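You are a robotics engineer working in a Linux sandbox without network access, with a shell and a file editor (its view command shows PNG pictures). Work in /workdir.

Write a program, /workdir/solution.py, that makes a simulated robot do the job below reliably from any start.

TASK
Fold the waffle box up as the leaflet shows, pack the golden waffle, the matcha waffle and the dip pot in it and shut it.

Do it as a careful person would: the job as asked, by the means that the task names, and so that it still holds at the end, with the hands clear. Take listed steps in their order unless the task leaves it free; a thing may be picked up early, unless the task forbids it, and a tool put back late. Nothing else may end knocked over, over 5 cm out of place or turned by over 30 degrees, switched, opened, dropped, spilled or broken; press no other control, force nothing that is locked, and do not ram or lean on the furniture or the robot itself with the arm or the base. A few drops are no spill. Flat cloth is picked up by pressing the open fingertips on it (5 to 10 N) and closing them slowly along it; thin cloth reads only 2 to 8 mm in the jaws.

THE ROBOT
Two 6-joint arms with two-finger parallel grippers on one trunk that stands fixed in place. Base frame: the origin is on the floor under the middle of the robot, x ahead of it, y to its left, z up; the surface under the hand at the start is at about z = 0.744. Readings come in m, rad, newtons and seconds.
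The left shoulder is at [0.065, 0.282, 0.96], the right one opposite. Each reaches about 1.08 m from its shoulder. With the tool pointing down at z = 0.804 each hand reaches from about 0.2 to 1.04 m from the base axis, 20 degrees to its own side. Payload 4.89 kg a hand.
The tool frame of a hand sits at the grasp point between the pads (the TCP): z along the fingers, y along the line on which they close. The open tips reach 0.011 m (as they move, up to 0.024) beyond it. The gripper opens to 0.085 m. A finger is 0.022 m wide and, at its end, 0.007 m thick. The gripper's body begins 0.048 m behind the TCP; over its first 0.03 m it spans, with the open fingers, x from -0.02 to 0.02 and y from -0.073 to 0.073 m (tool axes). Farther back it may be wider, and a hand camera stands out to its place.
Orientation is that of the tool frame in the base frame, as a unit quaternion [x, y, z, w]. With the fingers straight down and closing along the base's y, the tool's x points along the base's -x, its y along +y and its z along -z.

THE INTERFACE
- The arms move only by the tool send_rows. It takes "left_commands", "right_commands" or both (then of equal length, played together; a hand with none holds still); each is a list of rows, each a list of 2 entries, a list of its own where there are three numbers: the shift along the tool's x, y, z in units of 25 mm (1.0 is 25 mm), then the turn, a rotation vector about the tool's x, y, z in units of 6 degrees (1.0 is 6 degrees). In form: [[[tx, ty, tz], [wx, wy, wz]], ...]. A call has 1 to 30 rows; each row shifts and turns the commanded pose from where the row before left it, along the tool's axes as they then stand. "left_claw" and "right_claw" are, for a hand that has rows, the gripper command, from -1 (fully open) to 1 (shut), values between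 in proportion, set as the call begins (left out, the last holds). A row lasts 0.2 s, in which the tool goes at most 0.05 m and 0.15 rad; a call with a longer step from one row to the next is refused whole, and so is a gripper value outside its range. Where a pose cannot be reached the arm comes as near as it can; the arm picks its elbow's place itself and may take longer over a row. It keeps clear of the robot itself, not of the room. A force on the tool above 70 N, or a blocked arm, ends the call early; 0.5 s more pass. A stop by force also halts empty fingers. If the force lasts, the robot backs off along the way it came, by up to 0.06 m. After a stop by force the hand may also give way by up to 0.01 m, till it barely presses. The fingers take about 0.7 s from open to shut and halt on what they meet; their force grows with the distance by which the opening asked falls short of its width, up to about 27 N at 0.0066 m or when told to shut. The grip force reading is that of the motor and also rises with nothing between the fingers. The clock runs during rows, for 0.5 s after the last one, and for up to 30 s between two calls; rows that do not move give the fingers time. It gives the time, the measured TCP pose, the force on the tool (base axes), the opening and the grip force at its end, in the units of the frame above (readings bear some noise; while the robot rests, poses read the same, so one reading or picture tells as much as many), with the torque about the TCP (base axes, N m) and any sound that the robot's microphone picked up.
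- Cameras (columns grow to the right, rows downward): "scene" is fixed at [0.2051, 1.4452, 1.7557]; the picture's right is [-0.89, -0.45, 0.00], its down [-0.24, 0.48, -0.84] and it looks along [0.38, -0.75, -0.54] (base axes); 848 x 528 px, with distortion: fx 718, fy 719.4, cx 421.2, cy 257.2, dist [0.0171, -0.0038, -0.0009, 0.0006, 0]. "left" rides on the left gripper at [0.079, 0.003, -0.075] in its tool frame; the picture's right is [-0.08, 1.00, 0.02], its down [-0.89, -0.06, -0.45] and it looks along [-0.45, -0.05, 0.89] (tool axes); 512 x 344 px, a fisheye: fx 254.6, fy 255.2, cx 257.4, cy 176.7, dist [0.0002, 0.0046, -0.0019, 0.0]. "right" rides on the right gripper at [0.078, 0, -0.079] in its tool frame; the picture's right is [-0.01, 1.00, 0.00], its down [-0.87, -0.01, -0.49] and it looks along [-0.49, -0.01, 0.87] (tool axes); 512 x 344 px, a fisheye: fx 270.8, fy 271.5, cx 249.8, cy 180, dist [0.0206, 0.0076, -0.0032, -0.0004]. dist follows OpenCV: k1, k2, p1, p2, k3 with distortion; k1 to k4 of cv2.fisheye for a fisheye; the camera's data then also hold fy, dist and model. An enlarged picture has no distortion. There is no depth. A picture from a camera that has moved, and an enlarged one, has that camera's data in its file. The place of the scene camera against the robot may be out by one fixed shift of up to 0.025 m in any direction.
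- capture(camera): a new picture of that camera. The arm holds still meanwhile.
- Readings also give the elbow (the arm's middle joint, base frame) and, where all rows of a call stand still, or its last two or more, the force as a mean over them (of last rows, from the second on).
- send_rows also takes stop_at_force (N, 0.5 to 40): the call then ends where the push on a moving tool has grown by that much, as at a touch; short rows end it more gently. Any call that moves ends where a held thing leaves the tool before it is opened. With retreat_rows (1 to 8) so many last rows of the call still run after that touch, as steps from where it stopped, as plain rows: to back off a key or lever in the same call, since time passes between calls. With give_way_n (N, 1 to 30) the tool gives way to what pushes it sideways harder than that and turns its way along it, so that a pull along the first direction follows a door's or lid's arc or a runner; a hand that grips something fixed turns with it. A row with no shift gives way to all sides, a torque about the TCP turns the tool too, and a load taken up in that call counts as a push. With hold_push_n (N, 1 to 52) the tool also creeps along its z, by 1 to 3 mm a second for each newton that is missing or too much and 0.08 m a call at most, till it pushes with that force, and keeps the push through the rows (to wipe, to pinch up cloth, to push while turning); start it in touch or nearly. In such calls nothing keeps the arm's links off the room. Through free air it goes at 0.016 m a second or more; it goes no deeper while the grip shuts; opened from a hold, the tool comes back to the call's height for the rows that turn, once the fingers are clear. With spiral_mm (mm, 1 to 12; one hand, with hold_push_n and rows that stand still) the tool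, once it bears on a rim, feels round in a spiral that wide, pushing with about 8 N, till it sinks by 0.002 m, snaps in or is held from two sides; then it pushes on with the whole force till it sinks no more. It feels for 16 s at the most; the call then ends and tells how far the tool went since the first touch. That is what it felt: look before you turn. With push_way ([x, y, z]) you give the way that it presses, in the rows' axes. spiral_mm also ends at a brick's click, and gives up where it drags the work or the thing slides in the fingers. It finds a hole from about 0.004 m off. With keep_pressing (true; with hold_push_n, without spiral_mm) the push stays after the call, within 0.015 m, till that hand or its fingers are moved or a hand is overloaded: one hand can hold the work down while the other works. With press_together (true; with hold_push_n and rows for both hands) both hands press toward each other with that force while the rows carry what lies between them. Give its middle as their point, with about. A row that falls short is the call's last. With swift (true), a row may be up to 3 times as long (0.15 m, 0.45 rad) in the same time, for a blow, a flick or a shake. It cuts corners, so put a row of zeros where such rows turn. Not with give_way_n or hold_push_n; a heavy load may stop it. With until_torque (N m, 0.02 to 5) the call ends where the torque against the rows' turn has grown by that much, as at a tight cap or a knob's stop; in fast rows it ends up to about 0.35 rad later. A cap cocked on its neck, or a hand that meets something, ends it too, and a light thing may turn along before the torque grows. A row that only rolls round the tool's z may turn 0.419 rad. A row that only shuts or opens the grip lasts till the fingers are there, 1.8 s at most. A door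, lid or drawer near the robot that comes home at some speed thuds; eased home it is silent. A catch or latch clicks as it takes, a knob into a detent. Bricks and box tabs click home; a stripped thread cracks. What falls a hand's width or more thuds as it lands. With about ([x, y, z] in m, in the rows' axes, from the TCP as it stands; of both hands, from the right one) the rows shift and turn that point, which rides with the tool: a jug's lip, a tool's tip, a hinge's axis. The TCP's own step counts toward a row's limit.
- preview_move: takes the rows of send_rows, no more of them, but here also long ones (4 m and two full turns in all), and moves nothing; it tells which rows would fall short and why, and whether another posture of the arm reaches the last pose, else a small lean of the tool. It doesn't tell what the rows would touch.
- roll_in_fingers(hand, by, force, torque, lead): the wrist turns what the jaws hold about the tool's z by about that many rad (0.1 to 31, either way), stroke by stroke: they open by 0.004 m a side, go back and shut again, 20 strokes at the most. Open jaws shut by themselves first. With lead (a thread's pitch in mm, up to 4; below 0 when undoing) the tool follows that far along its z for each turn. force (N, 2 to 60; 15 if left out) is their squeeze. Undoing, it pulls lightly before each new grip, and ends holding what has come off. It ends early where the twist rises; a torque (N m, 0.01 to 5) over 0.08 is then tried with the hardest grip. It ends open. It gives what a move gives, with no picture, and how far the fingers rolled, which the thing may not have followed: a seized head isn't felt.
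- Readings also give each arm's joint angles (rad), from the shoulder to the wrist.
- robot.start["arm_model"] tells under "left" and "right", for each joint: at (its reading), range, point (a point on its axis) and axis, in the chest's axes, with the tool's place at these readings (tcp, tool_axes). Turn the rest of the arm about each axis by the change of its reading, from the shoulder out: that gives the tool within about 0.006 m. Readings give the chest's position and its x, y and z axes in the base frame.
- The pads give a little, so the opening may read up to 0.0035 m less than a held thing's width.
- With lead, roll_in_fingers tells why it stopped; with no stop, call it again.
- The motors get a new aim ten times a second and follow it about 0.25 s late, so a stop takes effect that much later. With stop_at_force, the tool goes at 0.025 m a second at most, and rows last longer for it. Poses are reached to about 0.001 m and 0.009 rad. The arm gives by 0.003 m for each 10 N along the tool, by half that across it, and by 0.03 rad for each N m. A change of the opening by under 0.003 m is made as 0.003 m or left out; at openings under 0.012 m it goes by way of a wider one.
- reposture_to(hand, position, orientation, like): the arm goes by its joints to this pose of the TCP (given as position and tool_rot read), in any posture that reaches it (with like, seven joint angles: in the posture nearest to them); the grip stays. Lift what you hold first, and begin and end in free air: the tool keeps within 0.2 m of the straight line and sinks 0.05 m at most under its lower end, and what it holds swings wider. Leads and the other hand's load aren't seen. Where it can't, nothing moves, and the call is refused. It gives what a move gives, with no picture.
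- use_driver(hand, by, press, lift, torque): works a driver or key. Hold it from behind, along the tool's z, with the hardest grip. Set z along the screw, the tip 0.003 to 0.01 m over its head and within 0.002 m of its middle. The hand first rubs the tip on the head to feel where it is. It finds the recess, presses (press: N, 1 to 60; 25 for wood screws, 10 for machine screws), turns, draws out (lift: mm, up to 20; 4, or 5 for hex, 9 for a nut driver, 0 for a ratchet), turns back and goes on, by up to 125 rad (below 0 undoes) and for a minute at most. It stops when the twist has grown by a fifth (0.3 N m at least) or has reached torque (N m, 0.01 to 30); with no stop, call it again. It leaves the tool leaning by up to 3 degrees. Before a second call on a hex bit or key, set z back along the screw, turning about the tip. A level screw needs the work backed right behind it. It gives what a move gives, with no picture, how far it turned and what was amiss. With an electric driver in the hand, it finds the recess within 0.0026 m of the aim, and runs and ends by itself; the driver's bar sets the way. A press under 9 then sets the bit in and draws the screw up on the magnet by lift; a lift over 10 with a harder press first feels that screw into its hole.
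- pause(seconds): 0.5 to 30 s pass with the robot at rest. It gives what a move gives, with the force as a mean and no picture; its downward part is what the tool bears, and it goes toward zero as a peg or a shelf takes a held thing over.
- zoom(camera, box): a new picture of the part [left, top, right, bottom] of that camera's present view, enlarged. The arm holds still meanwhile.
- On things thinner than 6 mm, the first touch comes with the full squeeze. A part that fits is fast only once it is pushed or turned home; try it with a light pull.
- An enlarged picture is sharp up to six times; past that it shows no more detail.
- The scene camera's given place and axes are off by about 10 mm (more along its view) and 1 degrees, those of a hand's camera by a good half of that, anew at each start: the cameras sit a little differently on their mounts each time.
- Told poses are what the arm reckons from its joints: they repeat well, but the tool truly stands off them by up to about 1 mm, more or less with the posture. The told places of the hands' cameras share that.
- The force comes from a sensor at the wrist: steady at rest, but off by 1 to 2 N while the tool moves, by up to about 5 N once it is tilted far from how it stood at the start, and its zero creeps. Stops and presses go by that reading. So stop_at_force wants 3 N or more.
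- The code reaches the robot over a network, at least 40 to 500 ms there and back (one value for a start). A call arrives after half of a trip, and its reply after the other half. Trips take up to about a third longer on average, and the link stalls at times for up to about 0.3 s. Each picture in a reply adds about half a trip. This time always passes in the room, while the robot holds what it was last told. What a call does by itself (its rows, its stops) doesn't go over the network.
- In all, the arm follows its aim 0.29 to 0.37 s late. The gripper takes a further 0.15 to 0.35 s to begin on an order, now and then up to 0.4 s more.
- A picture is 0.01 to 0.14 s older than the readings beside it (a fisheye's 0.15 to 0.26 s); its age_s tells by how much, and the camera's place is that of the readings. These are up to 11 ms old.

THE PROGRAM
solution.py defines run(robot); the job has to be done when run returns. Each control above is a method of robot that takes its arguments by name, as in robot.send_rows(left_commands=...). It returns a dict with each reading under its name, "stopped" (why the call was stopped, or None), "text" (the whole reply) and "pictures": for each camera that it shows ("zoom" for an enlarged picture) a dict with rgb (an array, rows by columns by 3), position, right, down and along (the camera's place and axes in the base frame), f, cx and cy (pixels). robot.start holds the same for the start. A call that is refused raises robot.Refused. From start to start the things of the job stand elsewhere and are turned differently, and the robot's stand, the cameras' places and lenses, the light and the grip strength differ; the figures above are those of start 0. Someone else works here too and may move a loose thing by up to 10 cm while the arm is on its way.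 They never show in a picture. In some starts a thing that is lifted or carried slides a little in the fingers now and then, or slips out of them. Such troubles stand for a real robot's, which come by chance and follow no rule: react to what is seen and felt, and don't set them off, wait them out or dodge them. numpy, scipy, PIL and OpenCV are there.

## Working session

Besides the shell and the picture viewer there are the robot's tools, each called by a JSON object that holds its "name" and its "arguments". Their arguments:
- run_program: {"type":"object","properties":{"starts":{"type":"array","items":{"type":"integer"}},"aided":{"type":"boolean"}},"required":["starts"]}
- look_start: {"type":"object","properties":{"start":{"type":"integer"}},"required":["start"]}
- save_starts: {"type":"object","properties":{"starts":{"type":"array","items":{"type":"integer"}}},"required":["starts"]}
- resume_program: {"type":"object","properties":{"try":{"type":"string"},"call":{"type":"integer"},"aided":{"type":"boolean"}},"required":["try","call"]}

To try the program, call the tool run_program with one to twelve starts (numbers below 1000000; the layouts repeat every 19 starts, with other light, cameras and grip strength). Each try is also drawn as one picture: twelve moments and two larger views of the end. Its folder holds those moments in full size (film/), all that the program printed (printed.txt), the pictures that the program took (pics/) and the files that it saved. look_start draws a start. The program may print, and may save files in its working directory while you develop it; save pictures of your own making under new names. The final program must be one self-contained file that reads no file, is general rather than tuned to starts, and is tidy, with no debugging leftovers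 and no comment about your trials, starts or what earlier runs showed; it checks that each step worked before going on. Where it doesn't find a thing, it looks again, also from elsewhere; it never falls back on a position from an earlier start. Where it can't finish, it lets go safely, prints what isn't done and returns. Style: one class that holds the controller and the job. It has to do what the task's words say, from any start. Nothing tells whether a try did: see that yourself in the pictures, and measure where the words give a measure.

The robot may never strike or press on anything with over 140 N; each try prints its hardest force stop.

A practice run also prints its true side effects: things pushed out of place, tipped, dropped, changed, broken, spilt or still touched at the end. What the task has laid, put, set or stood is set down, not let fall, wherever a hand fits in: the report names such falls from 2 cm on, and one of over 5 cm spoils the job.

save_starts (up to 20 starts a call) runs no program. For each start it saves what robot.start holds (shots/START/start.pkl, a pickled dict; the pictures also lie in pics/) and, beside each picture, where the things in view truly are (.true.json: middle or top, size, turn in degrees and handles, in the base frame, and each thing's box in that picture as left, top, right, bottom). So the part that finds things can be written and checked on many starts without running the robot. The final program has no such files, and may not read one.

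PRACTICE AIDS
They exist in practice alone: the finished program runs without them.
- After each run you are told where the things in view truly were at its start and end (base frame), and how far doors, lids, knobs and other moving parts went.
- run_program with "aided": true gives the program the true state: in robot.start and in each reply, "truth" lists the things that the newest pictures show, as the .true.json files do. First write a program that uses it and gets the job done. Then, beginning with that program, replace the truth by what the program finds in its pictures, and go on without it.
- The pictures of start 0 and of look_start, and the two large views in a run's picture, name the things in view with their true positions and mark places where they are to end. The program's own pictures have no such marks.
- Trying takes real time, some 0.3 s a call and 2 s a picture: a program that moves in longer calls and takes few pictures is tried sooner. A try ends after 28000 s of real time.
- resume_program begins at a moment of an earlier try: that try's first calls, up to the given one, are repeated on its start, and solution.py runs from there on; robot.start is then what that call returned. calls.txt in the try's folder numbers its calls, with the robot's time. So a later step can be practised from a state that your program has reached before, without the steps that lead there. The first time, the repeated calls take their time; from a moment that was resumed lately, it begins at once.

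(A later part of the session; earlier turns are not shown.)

{"name": "run_program", "arguments": {"starts": [152,153,154,155,156,157,158,159,160,161,162,163], "aided": false}}

```text
start 152: the program ran to its end; ended at 2399 s after 842 calls; force stops 0; side effects: none; picture: runs/072_start152/film.png
truly, at the start (base frame, m): waffle box middle [0.749, 0.22, 0.745], turned -37.0 degrees; golden waffle middle [0.756, -0.267, 0.753], turned 115.0 degrees; waffle box inside top [0.75, 0.221, 0.747], turned -37.0 degrees; matcha waffle middle [0.92, -0.294, 0.753], turned 57.0 degrees; dip pot middle [0.829, -0.084, 0.756], turned 126.0 degrees; waffle box left front ear middle [0.593, 0.209, 0.745], turned to -0.0 degrees (shut 90.0, open 0.0); waffle box front wall middle [0.687, 0.137, 0.745], turned to -0.0 degrees (shut 90.0, open 0.0); waffle box left side middle [0.655, 0.291, 0.745], turned to -0.0 degrees (shut 90.0, open 0.0); waffle box wall top middle [0.669, 0.114, 0.745], turned to -0.0 degrees (shut 90.0, open 0.0); waffle box inner wall middle [0.651, 0.09, 0.745], turned to -0.0 degrees (shut 90.0, open 0.0); waffle box left back ear middle [0.717, 0.373, 0.745], turned to 0.0 degrees (shut 90.0, open 0.0); waffle box right front ear middle [0.781, 0.067, 0.745], turned to -0.0 degrees (shut 90.0, open 0.0); waffle box back wall middle [0.812, 0.302, 0.745], turned to -0.0 degrees (shut 90.0, open 0.0); waffle box right side middle [0.843, 0.148, 0.745], turned to -0.0 degrees (shut 90.0, open 0.0); waffle box right back ear middle [0.905, 0.23, 0.745], turned to 0.0 degrees (shut 90.0, open 0.0); waffle box left lid wing middle [0.787, 0.447, 0.745], turned to 0.0 degrees (shut 90.0, open 0.0)
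truly, at the end (base frame, m): 
truly, parts that move: waffle box left front ear turns from 90 (shut) to 0 (open) degrees: -0 at the start, -36.8 to 146.5 on the way, 89.6 at the end; waffle box front wall turns from 90 (shut) to 0 (open) degrees: -0 at the start, -0 to 90.5 on the way, 89.5 at the end; waffle box left side turns from 90 (shut) to 0 (open) degrees: -0 at the start, -0 to 148.8 on the way, 89.3 at the end; waffle box wall top turns from 90 (shut) to 0 (open) degrees: -0 at the start, -0 to 92.9 on the way, 81.2 at the end; waffle box inner wall turns from 90 (shut) to 0 (open) degrees: -0 at the start, -0 to 109.8 on the way, 97.9 at the end; waffle box left back ear turns from 90 (shut) to 0 (open) degrees: 0 at the start, -36.8 to 143.9 on the way, 90.1 at the end; waffle box right front ear turns from 90 (shut) to 0 (open) degrees: -0 at the start, -41.5 to 142.7 on the way, 89.6 at the end; waffle box back wall turns from 90 (shut) to 0 (open) degrees: -0 at the start, -0.5 to 90.5 on the way, 88.2 at the end

start 153: the program ran to its end; ended at 2482 s after 858 calls; force stops 0; side effects: none; picture: runs/072_start153/film.png
truly, at the start (base frame, m): waffle box middle [0.839, 0.011, 0.742], turned 169.0 degrees; golden waffle middle [0.869, -0.385, 0.75], turned -44.0 degrees; waffle box inside top [0.839, 0.009, 0.744], turned 169.0 degrees; matcha waffle middle [0.648, -0.347, 0.75], turned 113.0 degrees; dip pot middle [0.958, -0.382, 0.753], turned 70.0 degrees; waffle box right side middle [0.723, 0.034, 0.742], turned to -0.0 degrees (shut 90.0, open 0.0); waffle box right back ear middle [0.704, -0.067, 0.742], turned to 0.0 degrees (shut 90.0, open 0.0); waffle box right front ear middle [0.743, 0.134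, 0.742], turned to -0.0 degrees (shut 90.0, open 0.0); waffle box right lid wing middle [0.695, -0.169, 0.742], turned to 0.0 degrees (shut 90.0, open 0.0); waffle box back wall middle [0.819, -0.09, 0.742], turned to -0.0 degrees (shut 90.0, open 0.0); waffle box lid flap middle [0.782, -0.278, 0.742], turned to 0.0 degrees (shut 90.0, open 0.0); waffle box front wall middle [0.859, 0.112, 0.742], turned to -0.0 degrees (shut 90.0, open 0.0); waffle box lid middle [0.8, -0.186, 0.742], turned to 0.0 degrees (shut 90.0, open 0.0); waffle box wall top middle [0.865, 0.142, 0.742], turned to -0.0 degrees (shut 90.0, open 0.0); waffle box inner wall middle [0.87, 0.171, 0.742], turned to -0.0 degrees (shut 90.0, open 0.0)
truly, at the end (base frame, m): waffle box middle [0.688, 0.165, 0.742], turned -178.0 degrees; golden waffle middle [0.741, 0.166, 0.753], turned 92.0 degrees; waffle box inside top [0.688, 0.164, 0.744], turned -178.0 degrees; matcha waffle middle [0.691, 0.163, 0.753], turned 92.0 degrees; dip pot middle [0.639, 0.16, 0.756], turned 101.0 degrees
truly, parts that move: waffle box right side turns from 90 (shut) to 0 (open) degrees: -0 at the start, -0 to 149.1 on the way, 89.3 at the end; waffle box right back ear turns from 90 (shut) to 0 (open) degrees: 0 at the start, -38.1 to 145.9 on the way, 89.5 at the end; waffle box right front ear turns from 90 (shut) to 0 (open) degrees: -0 at the start, -38.1 to 144.9 on the way, 89.6 at the end; waffle box right lid wing turns from 90 (shut) to 0 (open) degrees: 0 at the start, 0 to 162.5 on the way, 95.6 at the end; waffle box back wall turns from 90 (shut) to 0 (open) degrees: -0 at the start, -0.2 to 90.5 on the way, 88 at the end; waffle box lid flap turns from 90 (shut) to 0 (open) degrees: 0 at the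 start, 0 to 117 on the way, 87.8 at the end; waffle box front wall turns from 90 (shut) to 0 (open) degrees: -0 at the start, -0 to 90.5 on the way, 89.5 at the end; waffle box lid turns from 90 (shut) to 0 (open) degrees: 0 at the start, 0 to 92 on the way, 92 at the end

start 154: the program ran to its end; ended at 2408 s after 893 calls; force stops 0; side effects: none; picture: runs/072_start154/film.png
truly, at the start (base frame, m): waffle box middle [0.812, 0.155, 0.75], turned 7.0 degrees; golden waffle middle [1.043, 0.084, 0.758], turned -103.0 degrees; waffle box inside top [0.812, 0.157, 0.751], turned 7.0 degrees; matcha waffle middle [0.925, -0.134, 0.758], turned -170.0 degrees; dip pot middle [1.045, -0.147, 0.76], turned 116.0 degrees; waffle box left back ear middle [0.683, 0.243, 0.75], turned to 0.0 degrees (shut 90.0, open 0.0); waffle box left lid wing middle [0.681, 0.346, 0.75], turned to 0.0 degrees (shut 90.0, open 0.0); waffle box left side middle [0.695, 0.141, 0.75], turned to -0.0 degrees (shut 90.0, open 0.0); waffle box left front ear middle [0.707, 0.039, 0.75], turned to -0.0 degrees (shut 90.0, open 0.0); waffle box lid middle [0.788, 0.355, 0.75], turned to 0.0 degrees (shut 90.0, open 0.0); waffle box back wall middle [0.8, 0.258, 0.75], turned to -0.0 degrees (shut 90.0, open 0.0); waffle box lid flap middle [0.777, 0.448, 0.75], turned to 0.0 degrees (shut 90.0, open 0.0); waffle box inner wall middle [0.831, -0.006, 0.75], turned to -0.0 degrees (shut 90.0, open 0.0); waffle box wall top middle [0.828, 0.023, 0.75], turned to -0.0 degrees (shut 90.0, open 0.0); waffle box front wall middle [0.824, 0.053, 0.75], turned to -0.0 degrees (shut 90.0, open 0.0)
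truly, at the end (base frame, m): 
truly, parts that move: waffle box left back ear turns from 90 (shut) to 0 (open) degrees: 0 at the start, -38.4 to 144.6 on the way, 89.5 at the end; waffle box left lid wing turns from 90 (shut) to 0 (open) degrees: 0 at the start, 0 to 161 on the way, 93.5 at the end; waffle box left side turns from 90 (shut) to 0 (open) degrees: -0 at the start, -0 to 149.3 on the way, 89.2 at the end; waffle box left front ear turns from 90 (shut) to 0 (open) degrees: -0 at the start, -38.4 to 146 on the way, 89.6 at the end; waffle box lid turns from 90 (shut) to 0 (open) degrees: 0 at the start, -0.3 to 91.3 on the way, 91.3 at the end; waffle box back wall turns from 90 (shut) to 0 (open) degrees: -0 at the start, -0 to 90.5 on the way, 88 at the end; waffle box lid flap turns from 90 (shut) to 0 (open) degrees: 0 at the start, 0 to 120.5 on the way, 88.5 at the end; waffle box inner wall turns from 90 (shut) to 0 (open) degrees: -0 at the start, -0 to 110.3 on the way, 98.2 at the end

start 155: the program ran to its end; ended at 2252 s after 884 calls; force stops 0; side effects: none; picture: runs/072_start155/film.png
truly, at the start (base frame, m): waffle box middle [0.778, -0.195, 0.75], turned -24.0 degrees; golden waffle middle [0.896, -0.475, 0.758], turned 78.0 degrees; waffle box inside top [0.778, -0.194, 0.751], turned -24.0 degrees; matcha waffle middle [0.69, -0.541, 0.758], turned 29.0 degrees; dip pot middle [0.605, -0.415, 0.76], turned 6.0 degrees; waffle box left back ear middle [0.713, -0.053, 0.75], turned to 0.0 degrees (shut 90.0, open 0.0); waffle box left side middle [0.67, -0.146, 0.75], turned to -0.0 degrees (shut 90.0, open 0.0); waffle box inner wall middle [0.71, -0.343, 0.75], turned to -0.0 degrees (shut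 90.0, open 0.0); waffle box left lid wing middle [0.765, 0.035, 0.75], turned to 0.0 degrees (shut 90.0, open 0.0); waffle box wall top middle [0.723, -0.316, 0.75], turned to -0.0 degrees (shut 90.0, open 0.0); waffle box left front ear middle [0.628, -0.24, 0.75], turned to -0.0 degrees (shut 90.0, open 0.0); waffle box front wall middle [0.735, -0.289, 0.75], turned to -0.0 degrees (shut 90.0, open 0.0); waffle box back wall middle [0.82, -0.101, 0.75], turned to -0.0 degrees (shut 90.0, open 0.0); waffle box lid middle [0.861, -0.012, 0.75], turned to 0.0 degrees (shut 90.0, open 0.0)
truly, at the end (base frame, m): 
truly, parts that move: waffle box left back ear turns from 90 (shut) to 0 (open) degrees: 0 at the start, -39.8 to 144.6 on the way, 89.5 at the end; waffle box left side turns from 90 (shut) to 0 (open) degrees: -0 at the start, -0 to 149.6 on the way, 89.2 at the end; waffle box inner wall turns from 90 (shut) to 0 (open) degrees: -0 at the start, -0 to 109.6 on the way, 98 at the end; waffle box left lid wing turns from 90 (shut) to 0 (open) degrees: 0 at the start, 0 to 160.9 on the way, 94.6 at the end; waffle box wall top turns from 90 (shut) to 0 (open) degrees: -0 at the start, -0 to 96.6 on the way, 81.2 at the end; waffle box left front ear turns from 90 (shut) to 0 (open) degrees: -0 at the start, -39.8 to 144.2 on the way, 89.6 at the end; waffle box front wall turns from 90 (shut) to 0 (open) degrees: -0 at the start, -0 to 90.5 on the way, 89.5 at the end; waffle box back wall turns from 90 (shut) to 0 (open) degrees: -0 at the start, -0 to 90.5 on the way, 88.3 at the end

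start 156: the program ran to its end; ended at 2423 s after 810 calls; force stops 0; side effects: none; picture: runs/072_start156/film.png
truly, at the start (base frame, m): waffle box middle [0.775, 0.021, 0.743], turned -175.0 degrees; golden waffle middle [0.71, -0.399, 0.752], turned -164.0 degrees; waffle box inside top [0.775, 0.019, 0.744], turned -175.0 degrees; matcha waffle middle [0.868, -0.502, 0.752], turned 32.0 degrees; dip pot middle [0.893, -0.363, 0.754], turned -135.0 degrees; waffle box right front ear middle [0.647, 0.112, 0.743], turned to -0.0 degrees (shut 90.0, open 0.0); waffle box right side middle [0.657, 0.01, 0.743], turned to -0.0 degrees (shut 90.0, open 0.0); waffle box front wall middle [0.765, 0.124, 0.743], turned to -0.0 degrees (shut 90.0, open 0.0); waffle box wall top middle [0.762, 0.154, 0.743], turned to -0.0 degrees (shut 90.0, open 0.0); waffle box inner wall middle [0.759, 0.183, 0.743], turned to -0.0 degrees (shut 90.0, open 0.0); waffle box right back ear middle [0.667, -0.092, 0.743], turned to 0.0 degrees (shut 90.0, open 0.0); waffle box back wall middle [0.785, -0.082, 0.743], turned to -0.0 degrees (shut 90.0, open 0.0); waffle box right lid wing middle [0.687, -0.193, 0.743], turned to 0.0 degrees (shut 90.0, open 0.0); waffle box left front ear middle [0.882, 0.134, 0.743], turned to -0.0 degrees (shut 90.0, open 0.0); waffle box left side middle [0.892, 0.032, 0.743], turned to -0.0 degrees (shut 90.0, open 0.0)
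truly, at the end (base frame, m): waffle box middle [0.722, 0.129, 0.743], turned 169.0 degrees; golden waffle middle [0.769, 0.118, 0.755], turned -100.0 degrees; waffle box inside top [0.722, 0.127, 0.744], turned 169.0 degrees; matcha waffle middle [0.718, 0.126, 0.755], turned 80.0 degrees; dip pot middle [0.667, 0.136, 0.757], turned -115.0 degrees
truly, parts that move: waffle box right front ear turns from 90 (shut) to 0 (open) degrees: -0 at the start, -34.9 to 145.5 on the way, 89.6 at the end; waffle box right side turns from 90 (shut) to 0 (open) degrees: -0 at the start, -0 to 148.3 on the way, 90.2 at the end; waffle box front wall turns from 90 (shut) to 0 (open) degrees: -0 at the start, -0 to 90.5 on the way, 89.5 at the end; waffle box wall top turns from 90 (shut) to 0 (open) degrees: -0 at the start, -0 to 97.3 on the way, 80.4 at the end; waffle box inner wall turns from 90 (shut) to 0 (open) degrees: -0 at the start, -0 to 109.2 on the way, 98.7 at the end; waffle box right back ear turns from 90 (shut) to 0 (open) degrees: 0 at the start, -34.8 to 145.6 on the way, 89.5 at the end; waffle box back wall turns from 90 (shut) to 0 (open) degrees: -0 at the start, -0 to 90.5 on the way, 87.6 at the end; waffle box right lid wing turns from 90 (shut) to 0 (open) degrees: 0 at the start, 0 to 160.3 on the way, 95.4 at the end

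start 157: the program ran to its end; ended at 2446 s after 846 calls; force stops 0; side effects: none; picture: runs/072_start157/film.png
truly, at the start (base frame, m): waffle box middle [0.829, 0.152, 0.736], turned 31.0 degrees; golden waffle middle [0.919, -0.22, 0.743], turned 135.0 degrees; waffle box inside top [0.828, 0.154, 0.737], turned 31.0 degrees; matcha waffle middle [1.05, -0.296, 0.743], turned -68.0 degrees; dip pot middle [0.762, -0.253, 0.746], turned 42.0 degrees; waffle box left back ear middle [0.675, 0.18, 0.736], turned to 0.0 degrees (shut 90.0, open 0.0); waffle box left lid wing middle [0.633, 0.274, 0.736], turned to 0.0 degrees (shut 90.0, open 0.0); waffle box back wall middle [0.776, 0.241, 0.736], turned to -0.0 degrees (shut 90.0, open 0.0); waffle box left side middle [0.727, 0.092, 0.736], turned to -0.0 degrees (shut 90.0, open 0.0); waffle box lid middle [0.727, 0.325, 0.736], turned to 0.0 degrees (shut 90.0, open 0.0); waffle box lid flap middle [0.679, 0.406, 0.736], turned to 0.0 degrees (shut 90.0, open 0.0); waffle box right back ear middle [0.878, 0.3, 0.736], turned to 0.0 degrees (shut 90.0, open 0.0); waffle box right lid wing middle [0.817, 0.383, 0.736], turned to 0.0 degrees (shut 90.0, open 0.0); waffle box left front ear middle [0.779, 0.004, 0.736], turned to -0.0 degrees (shut 90.0, open 0.0); waffle box front wall middle [0.881, 0.063, 0.736], turned to -0.0 degrees (shut 90.0, open 0.0); waffle box right side middle [0.931, 0.212, 0.736], turned to -0.0 degrees (shut 90.0, open 0.0)
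truly, at the end (base frame, m): waffle box middle [0.719, 0.187, 0.736], turned 39.0 degrees
truly, parts that move: waffle box left back ear turns from 90 (shut) to 0 (open) degrees: 0 at the start, -27.9 to 143.1 on the way, 89.5 at the end; waffle box left lid wing turns from 90 (shut) to 0 (open) degrees: 0 at the start, 0 to 163.1 on the way, 96.2 at the end; waffle box back wall turns from 90 (shut) to 0 (open) degrees: -0 at the start, -0 to 90.5 on the way, 87.5 at the end; waffle box left side turns from 90 (shut) to 0 (open) degrees: -0 at the start, -0 to 146.8 on the way, 89.6 at the end; waffle box lid turns from 90 (shut) to 0 (open) degrees: 0 at the start, -0.1 to 91.3 on the way, 91.3 at the end; waffle box lid flap turns from 90 (shut) to 0 (open) degrees: 0 at the start, 0 to 117.2 on the way, 88.3 at the end; waffle box right back ear turns from 90 (shut) to 0 (open) degrees: 0 at the start, -35.7 to 144.5 on the way, 89.5 at the end; waffle box right lid wing turns from 90 (shut) to 0 (open) degrees: 0 at the start, 0 to 160.3 on the way, 88 at the end

start 158: the program ran to its end; ended at 2488 s after 858 calls; force stops 0; side effects: none; picture: runs/072_start158/film.png
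truly, at the start (base frame, m): waffle box middle [0.777, 0.012, 0.733], turned -2.0 degrees; golden waffle middle [0.903, -0.308, 0.742], turned -7.0 degrees; waffle box inside top [0.777, 0.014, 0.735], turned -2.0 degrees; matcha waffle middle [0.721, -0.436, 0.742], turned 64.0 degrees; dip pot middle [0.868, -0.399, 0.745], turned 68.0 degrees; waffle box left back ear middle [0.663, 0.119, 0.733], turned to 0.0 degrees (shut 90.0, open 0.0); waffle box left side middle [0.659, 0.017, 0.733], turned to -0.0 degrees (shut 90.0, open 0.0); waffle box left lid wing middle [0.678, 0.22, 0.733], turned to 0.0 degrees (shut 90.0, open 0.0); waffle box back wall middle [0.781, 0.115, 0.733], turned to -0.0 degrees (shut 90.0, open 0.0); waffle box lid middle [0.785, 0.213, 0.733], turned to 0.0 degrees (shut 90.0, open 0.0); waffle box left front ear middle [0.655, -0.086, 0.733], turned to -0.0 degrees (shut 90.0, open 0.0); waffle box front wall middle [0.772, -0.091, 0.733], turned to -0.0 degrees (shut 90.0, open 0.0); waffle box lid flap middle [0.788, 0.306, 0.733], turned to 0.0 degrees (shut 90.0, open 0.0); waffle box right back ear middle [0.899, 0.11, 0.733], turned to 0.0 degrees (shut 90.0, open 0.0); waffle box wall top middle [0.771, -0.121, 0.733], turned to -0.0 degrees (shut 90.0, open 0.0); waffle box right lid wing middle [0.892, 0.212, 0.733], turned to 0.0 degrees (shut 90.0, open 0.0)
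truly, at the end (base frame, m): waffle box middle [0.734, -0.073, 0.733], turned -1.0 degrees
truly, parts that move: waffle box left back ear turns from 90 (shut) to 0 (open) degrees: 0 at the start, -31.2 to 146 on the way, 89.5 at the end; waffle box left side turns from 90 (shut) to 0 (open) degrees: -0 at the start, -0 to 147.5 on the way, 89.7 at the end; waffle box left lid wing turns from 90 (shut) to 0 (open) degrees: 0 at the start, 0 to 163.9 on the way, 96.2 at the end; waffle box back wall turns from 90 (shut) to 0 (open) degrees: -0 at the start, -0.1 to 90.5 on the way, 87.6 at the end; waffle box lid turns from 90 (shut) to 0 (open) degrees: 0 at the start, -0.1 to 92.3 on the way, 92.3 at the end; waffle box left front ear turns from 90 (shut) to 0 (open) degrees: -0 at the start, -31.3 to 145.4 on the way, 89.6 at the end; waffle box front wall turns from 90 (shut) to 0 (open) degrees: -0 at the start, -0 to 90.5 on the way, 89.5 at the end; waffle box lid flap turns from 90 (shut) to 0 (open) degrees: 0 at the start, 0 to 113.6 on the way, 87.4 at the end

start 159: the program ran to its end; ended at 1372 s after 480 calls; force stops 0; side effects: none; picture: runs/072_start159/film.png
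truly, at the start (base frame, m): waffle box middle [0.702, 0.353, 0.734], turned 53.0 degrees; golden waffle middle [0.917, 0.234, 0.742], turned 174.0 degrees; waffle box inside top [0.7, 0.354, 0.736], turned 53.0 degrees; matcha waffle middle [0.884, 0.067, 0.742], turned 32.0 degrees; dip pot middle [0.964, 0.033, 0.744], turned -9.0 degrees; waffle box left lid wing middle [0.474, 0.392, 0.734], turned to 0.0 degrees (shut 90.0, open 0.0); waffle box left back ear middle [0.549, 0.321, 0.734], turned to 0.0 degrees (shut 90.0, open 0.0); waffle box lid middle [0.542, 0.475, 0.734], turned to 0.0 degrees (shut 90.0, open 0.0); waffle box back wall middle [0.62, 0.416, 0.734], turned to -0.0 degrees (shut 90.0, open 0.0); waffle box lid flap middle [0.467, 0.532, 0.734], turned to 0.0 degrees (shut 90.0, open 0.0); waffle box left side middle [0.63, 0.259, 0.734], turned to 0.0 degrees (shut 90.0, open 0.0); waffle box right lid wing middle [0.604, 0.562, 0.734], turned to 0.0 degrees (shut 90.0, open 0.0); waffle box right back ear middle [0.692, 0.509, 0.734], turned to 0.0 degrees (shut 90.0, open 0.0); waffle box right side middle [0.773, 0.447, 0.734], turned to -0.0 degrees (shut 90.0, open 0.0); waffle box left front ear middle [0.712, 0.197, 0.734], turned to -0.0 degrees (shut 90.0, open 0.0); waffle box front wall middle [0.784, 0.29, 0.734], turned to -0.0 degrees (shut 90.0, open 0.0)
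truly, at the end (base frame, m): waffle box middle [0.568, 0.443, 0.734], turned 37.0 degrees; golden waffle middle [0.917, 0.234, 0.742], turned 174.0 degrees; waffle box inside top [0.567, 0.445, 0.736], turned 37.0 degrees; matcha waffle middle [0.884, 0.067, 0.742], turned 32.0 degrees; dip pot middle [0.964, 0.033, 0.744], turned -9.0 degrees; waffle box wall top middle [0.612, 0.385, 0.788], turned to 80.9 degrees (shut 90.0, open 0.0); waffle box inner wall middle [0.61, 0.388, 0.762], turned to 98.2 degrees (shut 90.0, open 0.0); waffle box front wall middle [0.614, 0.382, 0.761], turned to 89.5 degrees (shut 90.0, open 0.0); waffle box left side middle [0.494, 0.388, 0.761], turned to 88.7 degrees (shut 90.0, open 0.0); waffle box left front ear middle [0.562, 0.347, 0.761], turned to 89.8 degrees (shut 90.0, open 0.0); waffle box right side middle [0.64, 0.499, 0.761], turned to 90.2 degrees (shut 90.0, open 0.0); waffle box left back ear middle [0.469, 0.469, 0.761], turned to 77.1 degrees (shut 90.0, open 0.0); waffle box right back ear middle [0.571, 0.542, 0.761], turned to 84.2 degrees (shut 90.0, open 0.0); waffle box back wall middle [0.505, 0.526, 0.734], turned to 0.0 degrees (shut 90.0, open 0.0); waffle box lid middle [0.448, 0.602, 0.752], turned to 14.5 degrees (shut 90.0, open 0.0); waffle box left lid wing middle [0.36, 0.54, 0.753], turned to 0.0 degrees (shut 90.0, open 0.0)
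truly, parts that move: waffle box left lid wing turns from 90 (shut) to 0 (open) degrees: 0 at the start, 0 to 0 on the way, 0 at the end; waffle box left back ear turns from 90 (shut) to 0 (open) degrees: 0 at the start, -45.5 to 147.7 on the way, 77.1 at the end; waffle box lid turns from 90 (shut) to 0 (open) degrees: 0 at the start, -0.1 to 14.9 on the way, 14.5 at the end; waffle box back wall turns from 90 (shut) to 0 (open) degrees: -0 at the start, -0.3 to 4.1 on the way, 0 at the end; waffle box lid flap turns from 90 (shut) to 0 (open) degrees: 0 at the start, 0 to 20.4 on the way, 14 at the end; waffle box left side turns from 90 (shut) to 0 (open) degrees: 0 at the start, 0 to 151 on the way, 88.7 at the end; waffle box right lid wing turns from 90 (shut) to 0 (open) degrees: 0 at the start, 0 to 0.2 on the way, 0.2 at the end; waffle box right back ear turns from 90 (shut) to 0 (open) degrees: 0 at the start, -47.6 to 144.1 on the way, 84.2 at the end
Gave up because the back wall is not folded. Not done: break wall (back wall, lid, flap); fold up (left wing); fold up (right wing); fold up (flap); pack (golden waffle); push aside (golden waffle); pack (matcha waffle); push aside (matcha waffle); pack (dip pot); draw in (dip pot); raise lid (back wall, lid, flap); shut (back wall, lid, flap).

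start 160: the program ran to its end; ended at 2416 s after 909 calls; force stops 0; side effects: none; picture: runs/072_start160/film.png
truly, at the start (base frame, m): waffle box middle [0.786, 0.224, 0.746], turned 158.0 degrees; golden waffle middle [0.871, -0.254, 0.755], turned 86.0 degrees; waffle box inside top [0.785, 0.223, 0.748], turned 158.0 degrees; matcha waffle middle [0.767, -0.463, 0.755], turned 103.0 degrees; dip pot middle [0.854, -0.369, 0.757], turned 35.0 degrees; waffle box right back ear middle [0.638, 0.173, 0.746], turned to 0.0 degrees (shut 90.0, open 0.0); waffle box right lid wing middle [0.61, 0.074, 0.746], turned to 0.0 degrees (shut 90.0, open 0.0); waffle box right side middle [0.676, 0.268, 0.746], turned to 0.0 degrees (shut 90.0, open 0.0); waffle box back wall middle [0.747, 0.128, 0.746], turned to -0.0 degrees (shut 90.0, open 0.0); waffle box lid middle [0.711, 0.037, 0.746], turned to -0.0 degrees (shut 90.0, open 0.0); waffle box lid flap middle [0.676, -0.049, 0.746], turned to 0.0 degrees (shut 90.0, open 0.0); waffle box right front ear middle [0.714, 0.363, 0.746], turned to -0.0 degrees (shut 90.0, open 0.0); waffle box left lid wing middle [0.809, -0.006, 0.746], turned to 0.0 degrees (shut 90.0, open 0.0); waffle box front wall middle [0.824, 0.32, 0.746], turned to -0.0 degrees (shut 90.0, open 0.0); waffle box left back ear middle [0.857, 0.085, 0.746], turned to 0.0 degrees (shut 90.0, open 0.0)
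truly, at the end (base frame, m): waffle box middle [0.724, 0.204, 0.746], turned -178.0 degrees; golden waffle middle [0.778, 0.201, 0.758], turned -88.0 degrees; waffle box inside top [0.724, 0.202, 0.748], turned -178.0 degrees; matcha waffle middle [0.729, 0.202, 0.758], turned 92.0 degrees
truly, parts that move: waffle box right back ear turns from 90 (shut) to 0 (open) degrees: 0 at the start, -27.9 to 144.5 on the way, 89.5 at the end; waffle box right lid wing turns from 90 (shut) to 0 (open) degrees: 0 at the start, 0 to 161.8 on the way, 94.8 at the end; waffle box right side turns from 90 (shut) to 0 (open) degrees: 0 at the start, 0 to 146.7 on the way, 90 at the end; waffle box back wall turns from 90 (shut) to 0 (open) degrees: -0 at the start, -0 to 90.5 on the way, 87.6 at the end; waffle box lid turns from 90 (shut) to 0 (open) degrees: -0 at the start, -0.1 to 92 on the way, 92 at the end; waffle box lid flap turns from 90 (shut) to 0 (open) degrees: 0 at the start, 0 to 117.3 on the way, 87.7 at the end; waffle box right front ear turns from 90 (shut) to 0 (open) degrees: -0 at the start, -27.9 to 145.5 on the way, 89.6 at the end; waffle box left lid wing turns from 90 (shut) to 0 (open) degrees: 0 at the start, 0 to 159.9 on the way, 93.7 at the end

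start 161: the program ran to its end; ended at 2287 s after 810 calls; force stops 0; side effects: none; picture: runs/072_start161/film.png
truly, at the start (base frame, m): waffle box middle [0.703, 0.256, 0.742], turned 20.0 degrees; golden waffle middle [1.013, -0.119, 0.751], turned -70.0 degrees; waffle box inside top [0.702, 0.257, 0.744], turned 20.0 degrees; matcha waffle middle [0.846, -0.094, 0.751], turned 73.0 degrees; dip pot middle [0.951, 0.036, 0.752], turned 44.0 degrees; waffle box left back ear middle [0.557, 0.311, 0.742], turned to 0.0 degrees (shut 90.0, open 0.0); waffle box left lid wing middle [0.532, 0.411, 0.742], turned to 0.0 degrees (shut 90.0, open 0.0); waffle box back wall middle [0.667, 0.353, 0.742], turned to -0.0 degrees (shut 90.0, open 0.0); waffle box lid middle [0.633, 0.445, 0.742], turned to 0.0 degrees (shut 90.0, open 0.0); waffle box left side middle [0.592, 0.215, 0.742], turned to -0.0 degrees (shut 90.0, open 0.0); waffle box lid flap middle [0.601, 0.532, 0.742], turned to 0.0 degrees (shut 90.0, open 0.0); waffle box right lid wing middle [0.733, 0.485, 0.742], turned to 0.0 degrees (shut 90.0, open 0.0); waffle box right back ear middle [0.778, 0.393, 0.742], turned to 0.0 degrees (shut 90.0, open 0.0); waffle box left front ear middle [0.628, 0.119, 0.742], turned to -0.0 degrees (shut 90.0, open 0.0); waffle box right side middle [0.814, 0.297, 0.742], turned to -0.0 degrees (shut 90.0, open 0.0); waffle box front wall middle [0.739, 0.159, 0.742], turned to -0.0 degrees (shut 90.0, open 0.0)
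truly, at the end (base frame, m): waffle box middle [0.717, 0.186, 0.742], turned 32.0 degrees
truly, parts that move: waffle box left back ear turns from 90 (shut) to 0 (open) degrees: 0 at the start, -31 to 145.6 on the way, 89.5 at the end; waffle box left lid wing turns from 90 (shut) to 0 (open) degrees: 0 at the start, 0 to 162.1 on the way, 96 at the end; waffle box back wall turns from 90 (shut) to 0 (open) degrees: -0 at the start, -0 to 90.5 on the way, 87.6 at the end; waffle box lid turns from 90 (shut) to 0 (open) degrees: 0 at the start, 0 to 91.8 on the way, 91.8 at the end; waffle box left side turns from 90 (shut) to 0 (open) degrees: -0 at the start, -0 to 147.5 on the way, 90.1 at the end; waffle box lid flap turns from 90 (shut) to 0 (open) degrees: 0 at the start, 0 to 118 on the way, 87.8 at the end; waffle box right lid wing turns from 90 (shut) to 0 (open) degrees: 0 at the start, 0 to 159.5 on the way, 88.1 at the end; waffle box right back ear turns from 90 (shut) to 0 (open) degrees: 0 at the start, -41.3 to 144.7 on the way, 89.5 at the end

start 162: the program ran to its end; ended at 2116 s after 783 calls; force stops 0; side effects: none; picture: runs/072_start162/film.png
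truly, at the start (base frame, m): waffle box middle [0.805, 0.022, 0.734], turned 149.0 degrees; golden waffle middle [0.667, -0.356, 0.742], turned 168.0 degrees; waffle box inside top [0.804, 0.02, 0.735], turned 149.0 degrees; matcha waffle middle [0.801, -0.366, 0.742], turned 64.0 degrees; dip pot middle [0.874, -0.457, 0.743], turned -38.0 degrees; waffle box lid flap middle [0.653, -0.23, 0.734], turned to 0.0 degrees (shut 90.0, open 0.0); waffle box right back ear middle [0.651, -0.005, 0.734], turned to 0.0 degrees (shut 90.0, open 0.0); waffle box right lid wing middle [0.608, -0.098, 0.734], turned to 0.0 degrees (shut 90.0, open 0.0); waffle box right side middle [0.704, 0.083, 0.734], turned to 0.0 degrees (shut 90.0, open 0.0); waffle box back wall middle [0.752, -0.067, 0.734], turned to -0.0 degrees (shut 90.0, open 0.0); waffle box lid middle [0.701, -0.15, 0.734], turned to -0.0 degrees (shut 90.0, open 0.0); waffle box left lid wing middle [0.791, -0.209, 0.734], turned to 0.0 degrees (shut 90.0, open 0.0); waffle box right front ear middle [0.758, 0.171, 0.734], turned to -0.0 degrees (shut 90.0, open 0.0)
truly, at the end (base frame, m): waffle box middle [0.744, 0.072, 0.734], turned 170.0 degrees; golden waffle middle [0.798, 0.06, 0.745], turned -100.0 degrees; waffle box inside top [0.744, 0.07, 0.735], turned 170.0 degrees; matcha waffle middle [0.752, 0.068, 0.745], turned 80.0 degrees; dip pot middle [0.698, 0.078, 0.746], turned -37.0 degrees
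truly, parts that move: waffle box lid flap turns from 90 (shut) to 0 (open) degrees: 0 at the start, 0 to 117.5 on the way, 86.1 at the end; waffle box right back ear turns from 90 (shut) to 0 (open) degrees: 0 at the start, -34.7 to 144.3 on the way, 89.5 at the end; waffle box right lid wing turns from 90 (shut) to 0 (open) degrees: 0 at the start, 0 to 161.8 on the way, 95.5 at the end; waffle box right side turns from 90 (shut) to 0 (open) degrees: 0 at the start, 0 to 148.3 on the way, 90.1 at the end; waffle box back wall turns from 90 (shut) to 0 (open) degrees: -0 at the start, -0.2 to 90.5 on the way, 87.7 at the end; waffle box lid turns from 90 (shut) to 0 (open) degrees: -0 at the start, -0.1 to 93.7 on the way, 93.7 at the end; waffle box left lid wing turns from 90 (shut) to 0 (open) degrees: 0 at the start, 0 to 159.6 on the way, 89.3 at the end; waffle box right front ear turns from 90 (shut) to 0 (open) degrees: -0 at the start, -34.8 to 141.2 on the way, 89.6 at the end

start 163: the program ran to its end; ended at 2960 s after 1115 calls; force stops 0; side effects: none; picture: runs/072_start163/film.png
truly, at the start (base frame, m): waffle box middle [0.76, 0.197, 0.735], turned 12.0 degrees; golden waffle middle [0.673, -0.162, 0.743], turned 104.0 degrees; waffle box inside top [0.76, 0.199, 0.736], turned 12.0 degrees; matcha waffle middle [0.763, -0.077, 0.743], turned 111.0 degrees; dip pot middle [1.067, -0.292, 0.745], turned -13.0 degrees; waffle box left back ear middle [0.624, 0.274, 0.735], turned to 0.0 degrees (shut 90.0, open 0.0); waffle box left lid wing middle [0.614, 0.376, 0.735], turned to 0.0 degrees (shut 90.0, open 0.0); waffle box left side middle [0.645, 0.173, 0.735], turned to -0.0 degrees (shut 90.0, open 0.0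); waffle box back wall middle [0.74, 0.298, 0.735], turned to -0.0 degrees (shut 90.0, open 0.0); waffle box lid middle [0.72, 0.394, 0.735], turned to 0.0 degrees (shut 90.0, open 0.0); waffle box lid flap middle [0.701, 0.486, 0.735], turned to 0.0 degrees (shut 90.0, open 0.0); waffle box left front ear middle [0.666, 0.073, 0.735], turned to -0.0 degrees (shut 90.0, open 0.0); waffle box right back ear middle [0.855, 0.321, 0.735], turned to 0.0 degrees (shut 90.0, open 0.0); waffle box right lid wing middle [0.824, 0.419, 0.735], turned to 0.0 degrees (shut 90.0, open 0.0); waffle box front wall middle [0.781, 0.096, 0.735], turned to -0.0 degrees (shut 90.0, open 0.0); waffle box right side middle [0.876, 0.221, 0.735], turned to -0.0 degrees (shut 90.0, open 0.0)
truly, at the end (base frame, m): waffle box middle [0.704, 0.061, 0.735], turned 12.0 degrees; golden waffle middle [0.759, 0.077, 0.746], turned 102.0 degrees; waffle box inside top [0.704, 0.062, 0.736], turned 12.0 degrees; matcha waffle middle [0.715, 0.067, 0.746], turned 102.0 degrees; dip pot middle [0.662, 0.058, 0.748], turned 8.0 degrees
truly, parts that move: waffle box left back ear turns from 90 (shut) to 0 (open) degrees: 0 at the start, -38.4 to 145 on the way, 88.6 at the end; waffle box left lid wing turns from 90 (shut) to 0 (open) degrees: 0 at the start, 0 to 159.2 on the way, 93.7 at the end; waffle box left side turns from 90 (shut) to 0 (open) degrees: -0 at the start, -0 to 149.1 on the way, 89.7 at the end; waffle box back wall turns from 90 (shut) to 0 (open) degrees: -0 at the start, -0 to 90.5 on the way, 57.5 at the end; waffle box lid turns from 90 (shut) to 0 (open) degrees: 0 at the start, -0.1 to 84.3 on the way, 50.8 at the end; waffle box lid flap turns from 90 (shut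) to 0 (open) degrees: 0 at the start, 0 to 131.6 on the way, 63 at the end; waffle box left front ear turns from 90 (shut) to 0 (open) degrees: -0 at the start, -38.4 to 145.4 on the way, 89.6 at the end; waffle box right back ear turns from 90 (shut) to 0 (open) degrees: 0 at the start, -40 to 145.6 on the way, 87.3 at the end
Gave up because the lid stands open. Not done: shut (back wall, lid, flap).
```

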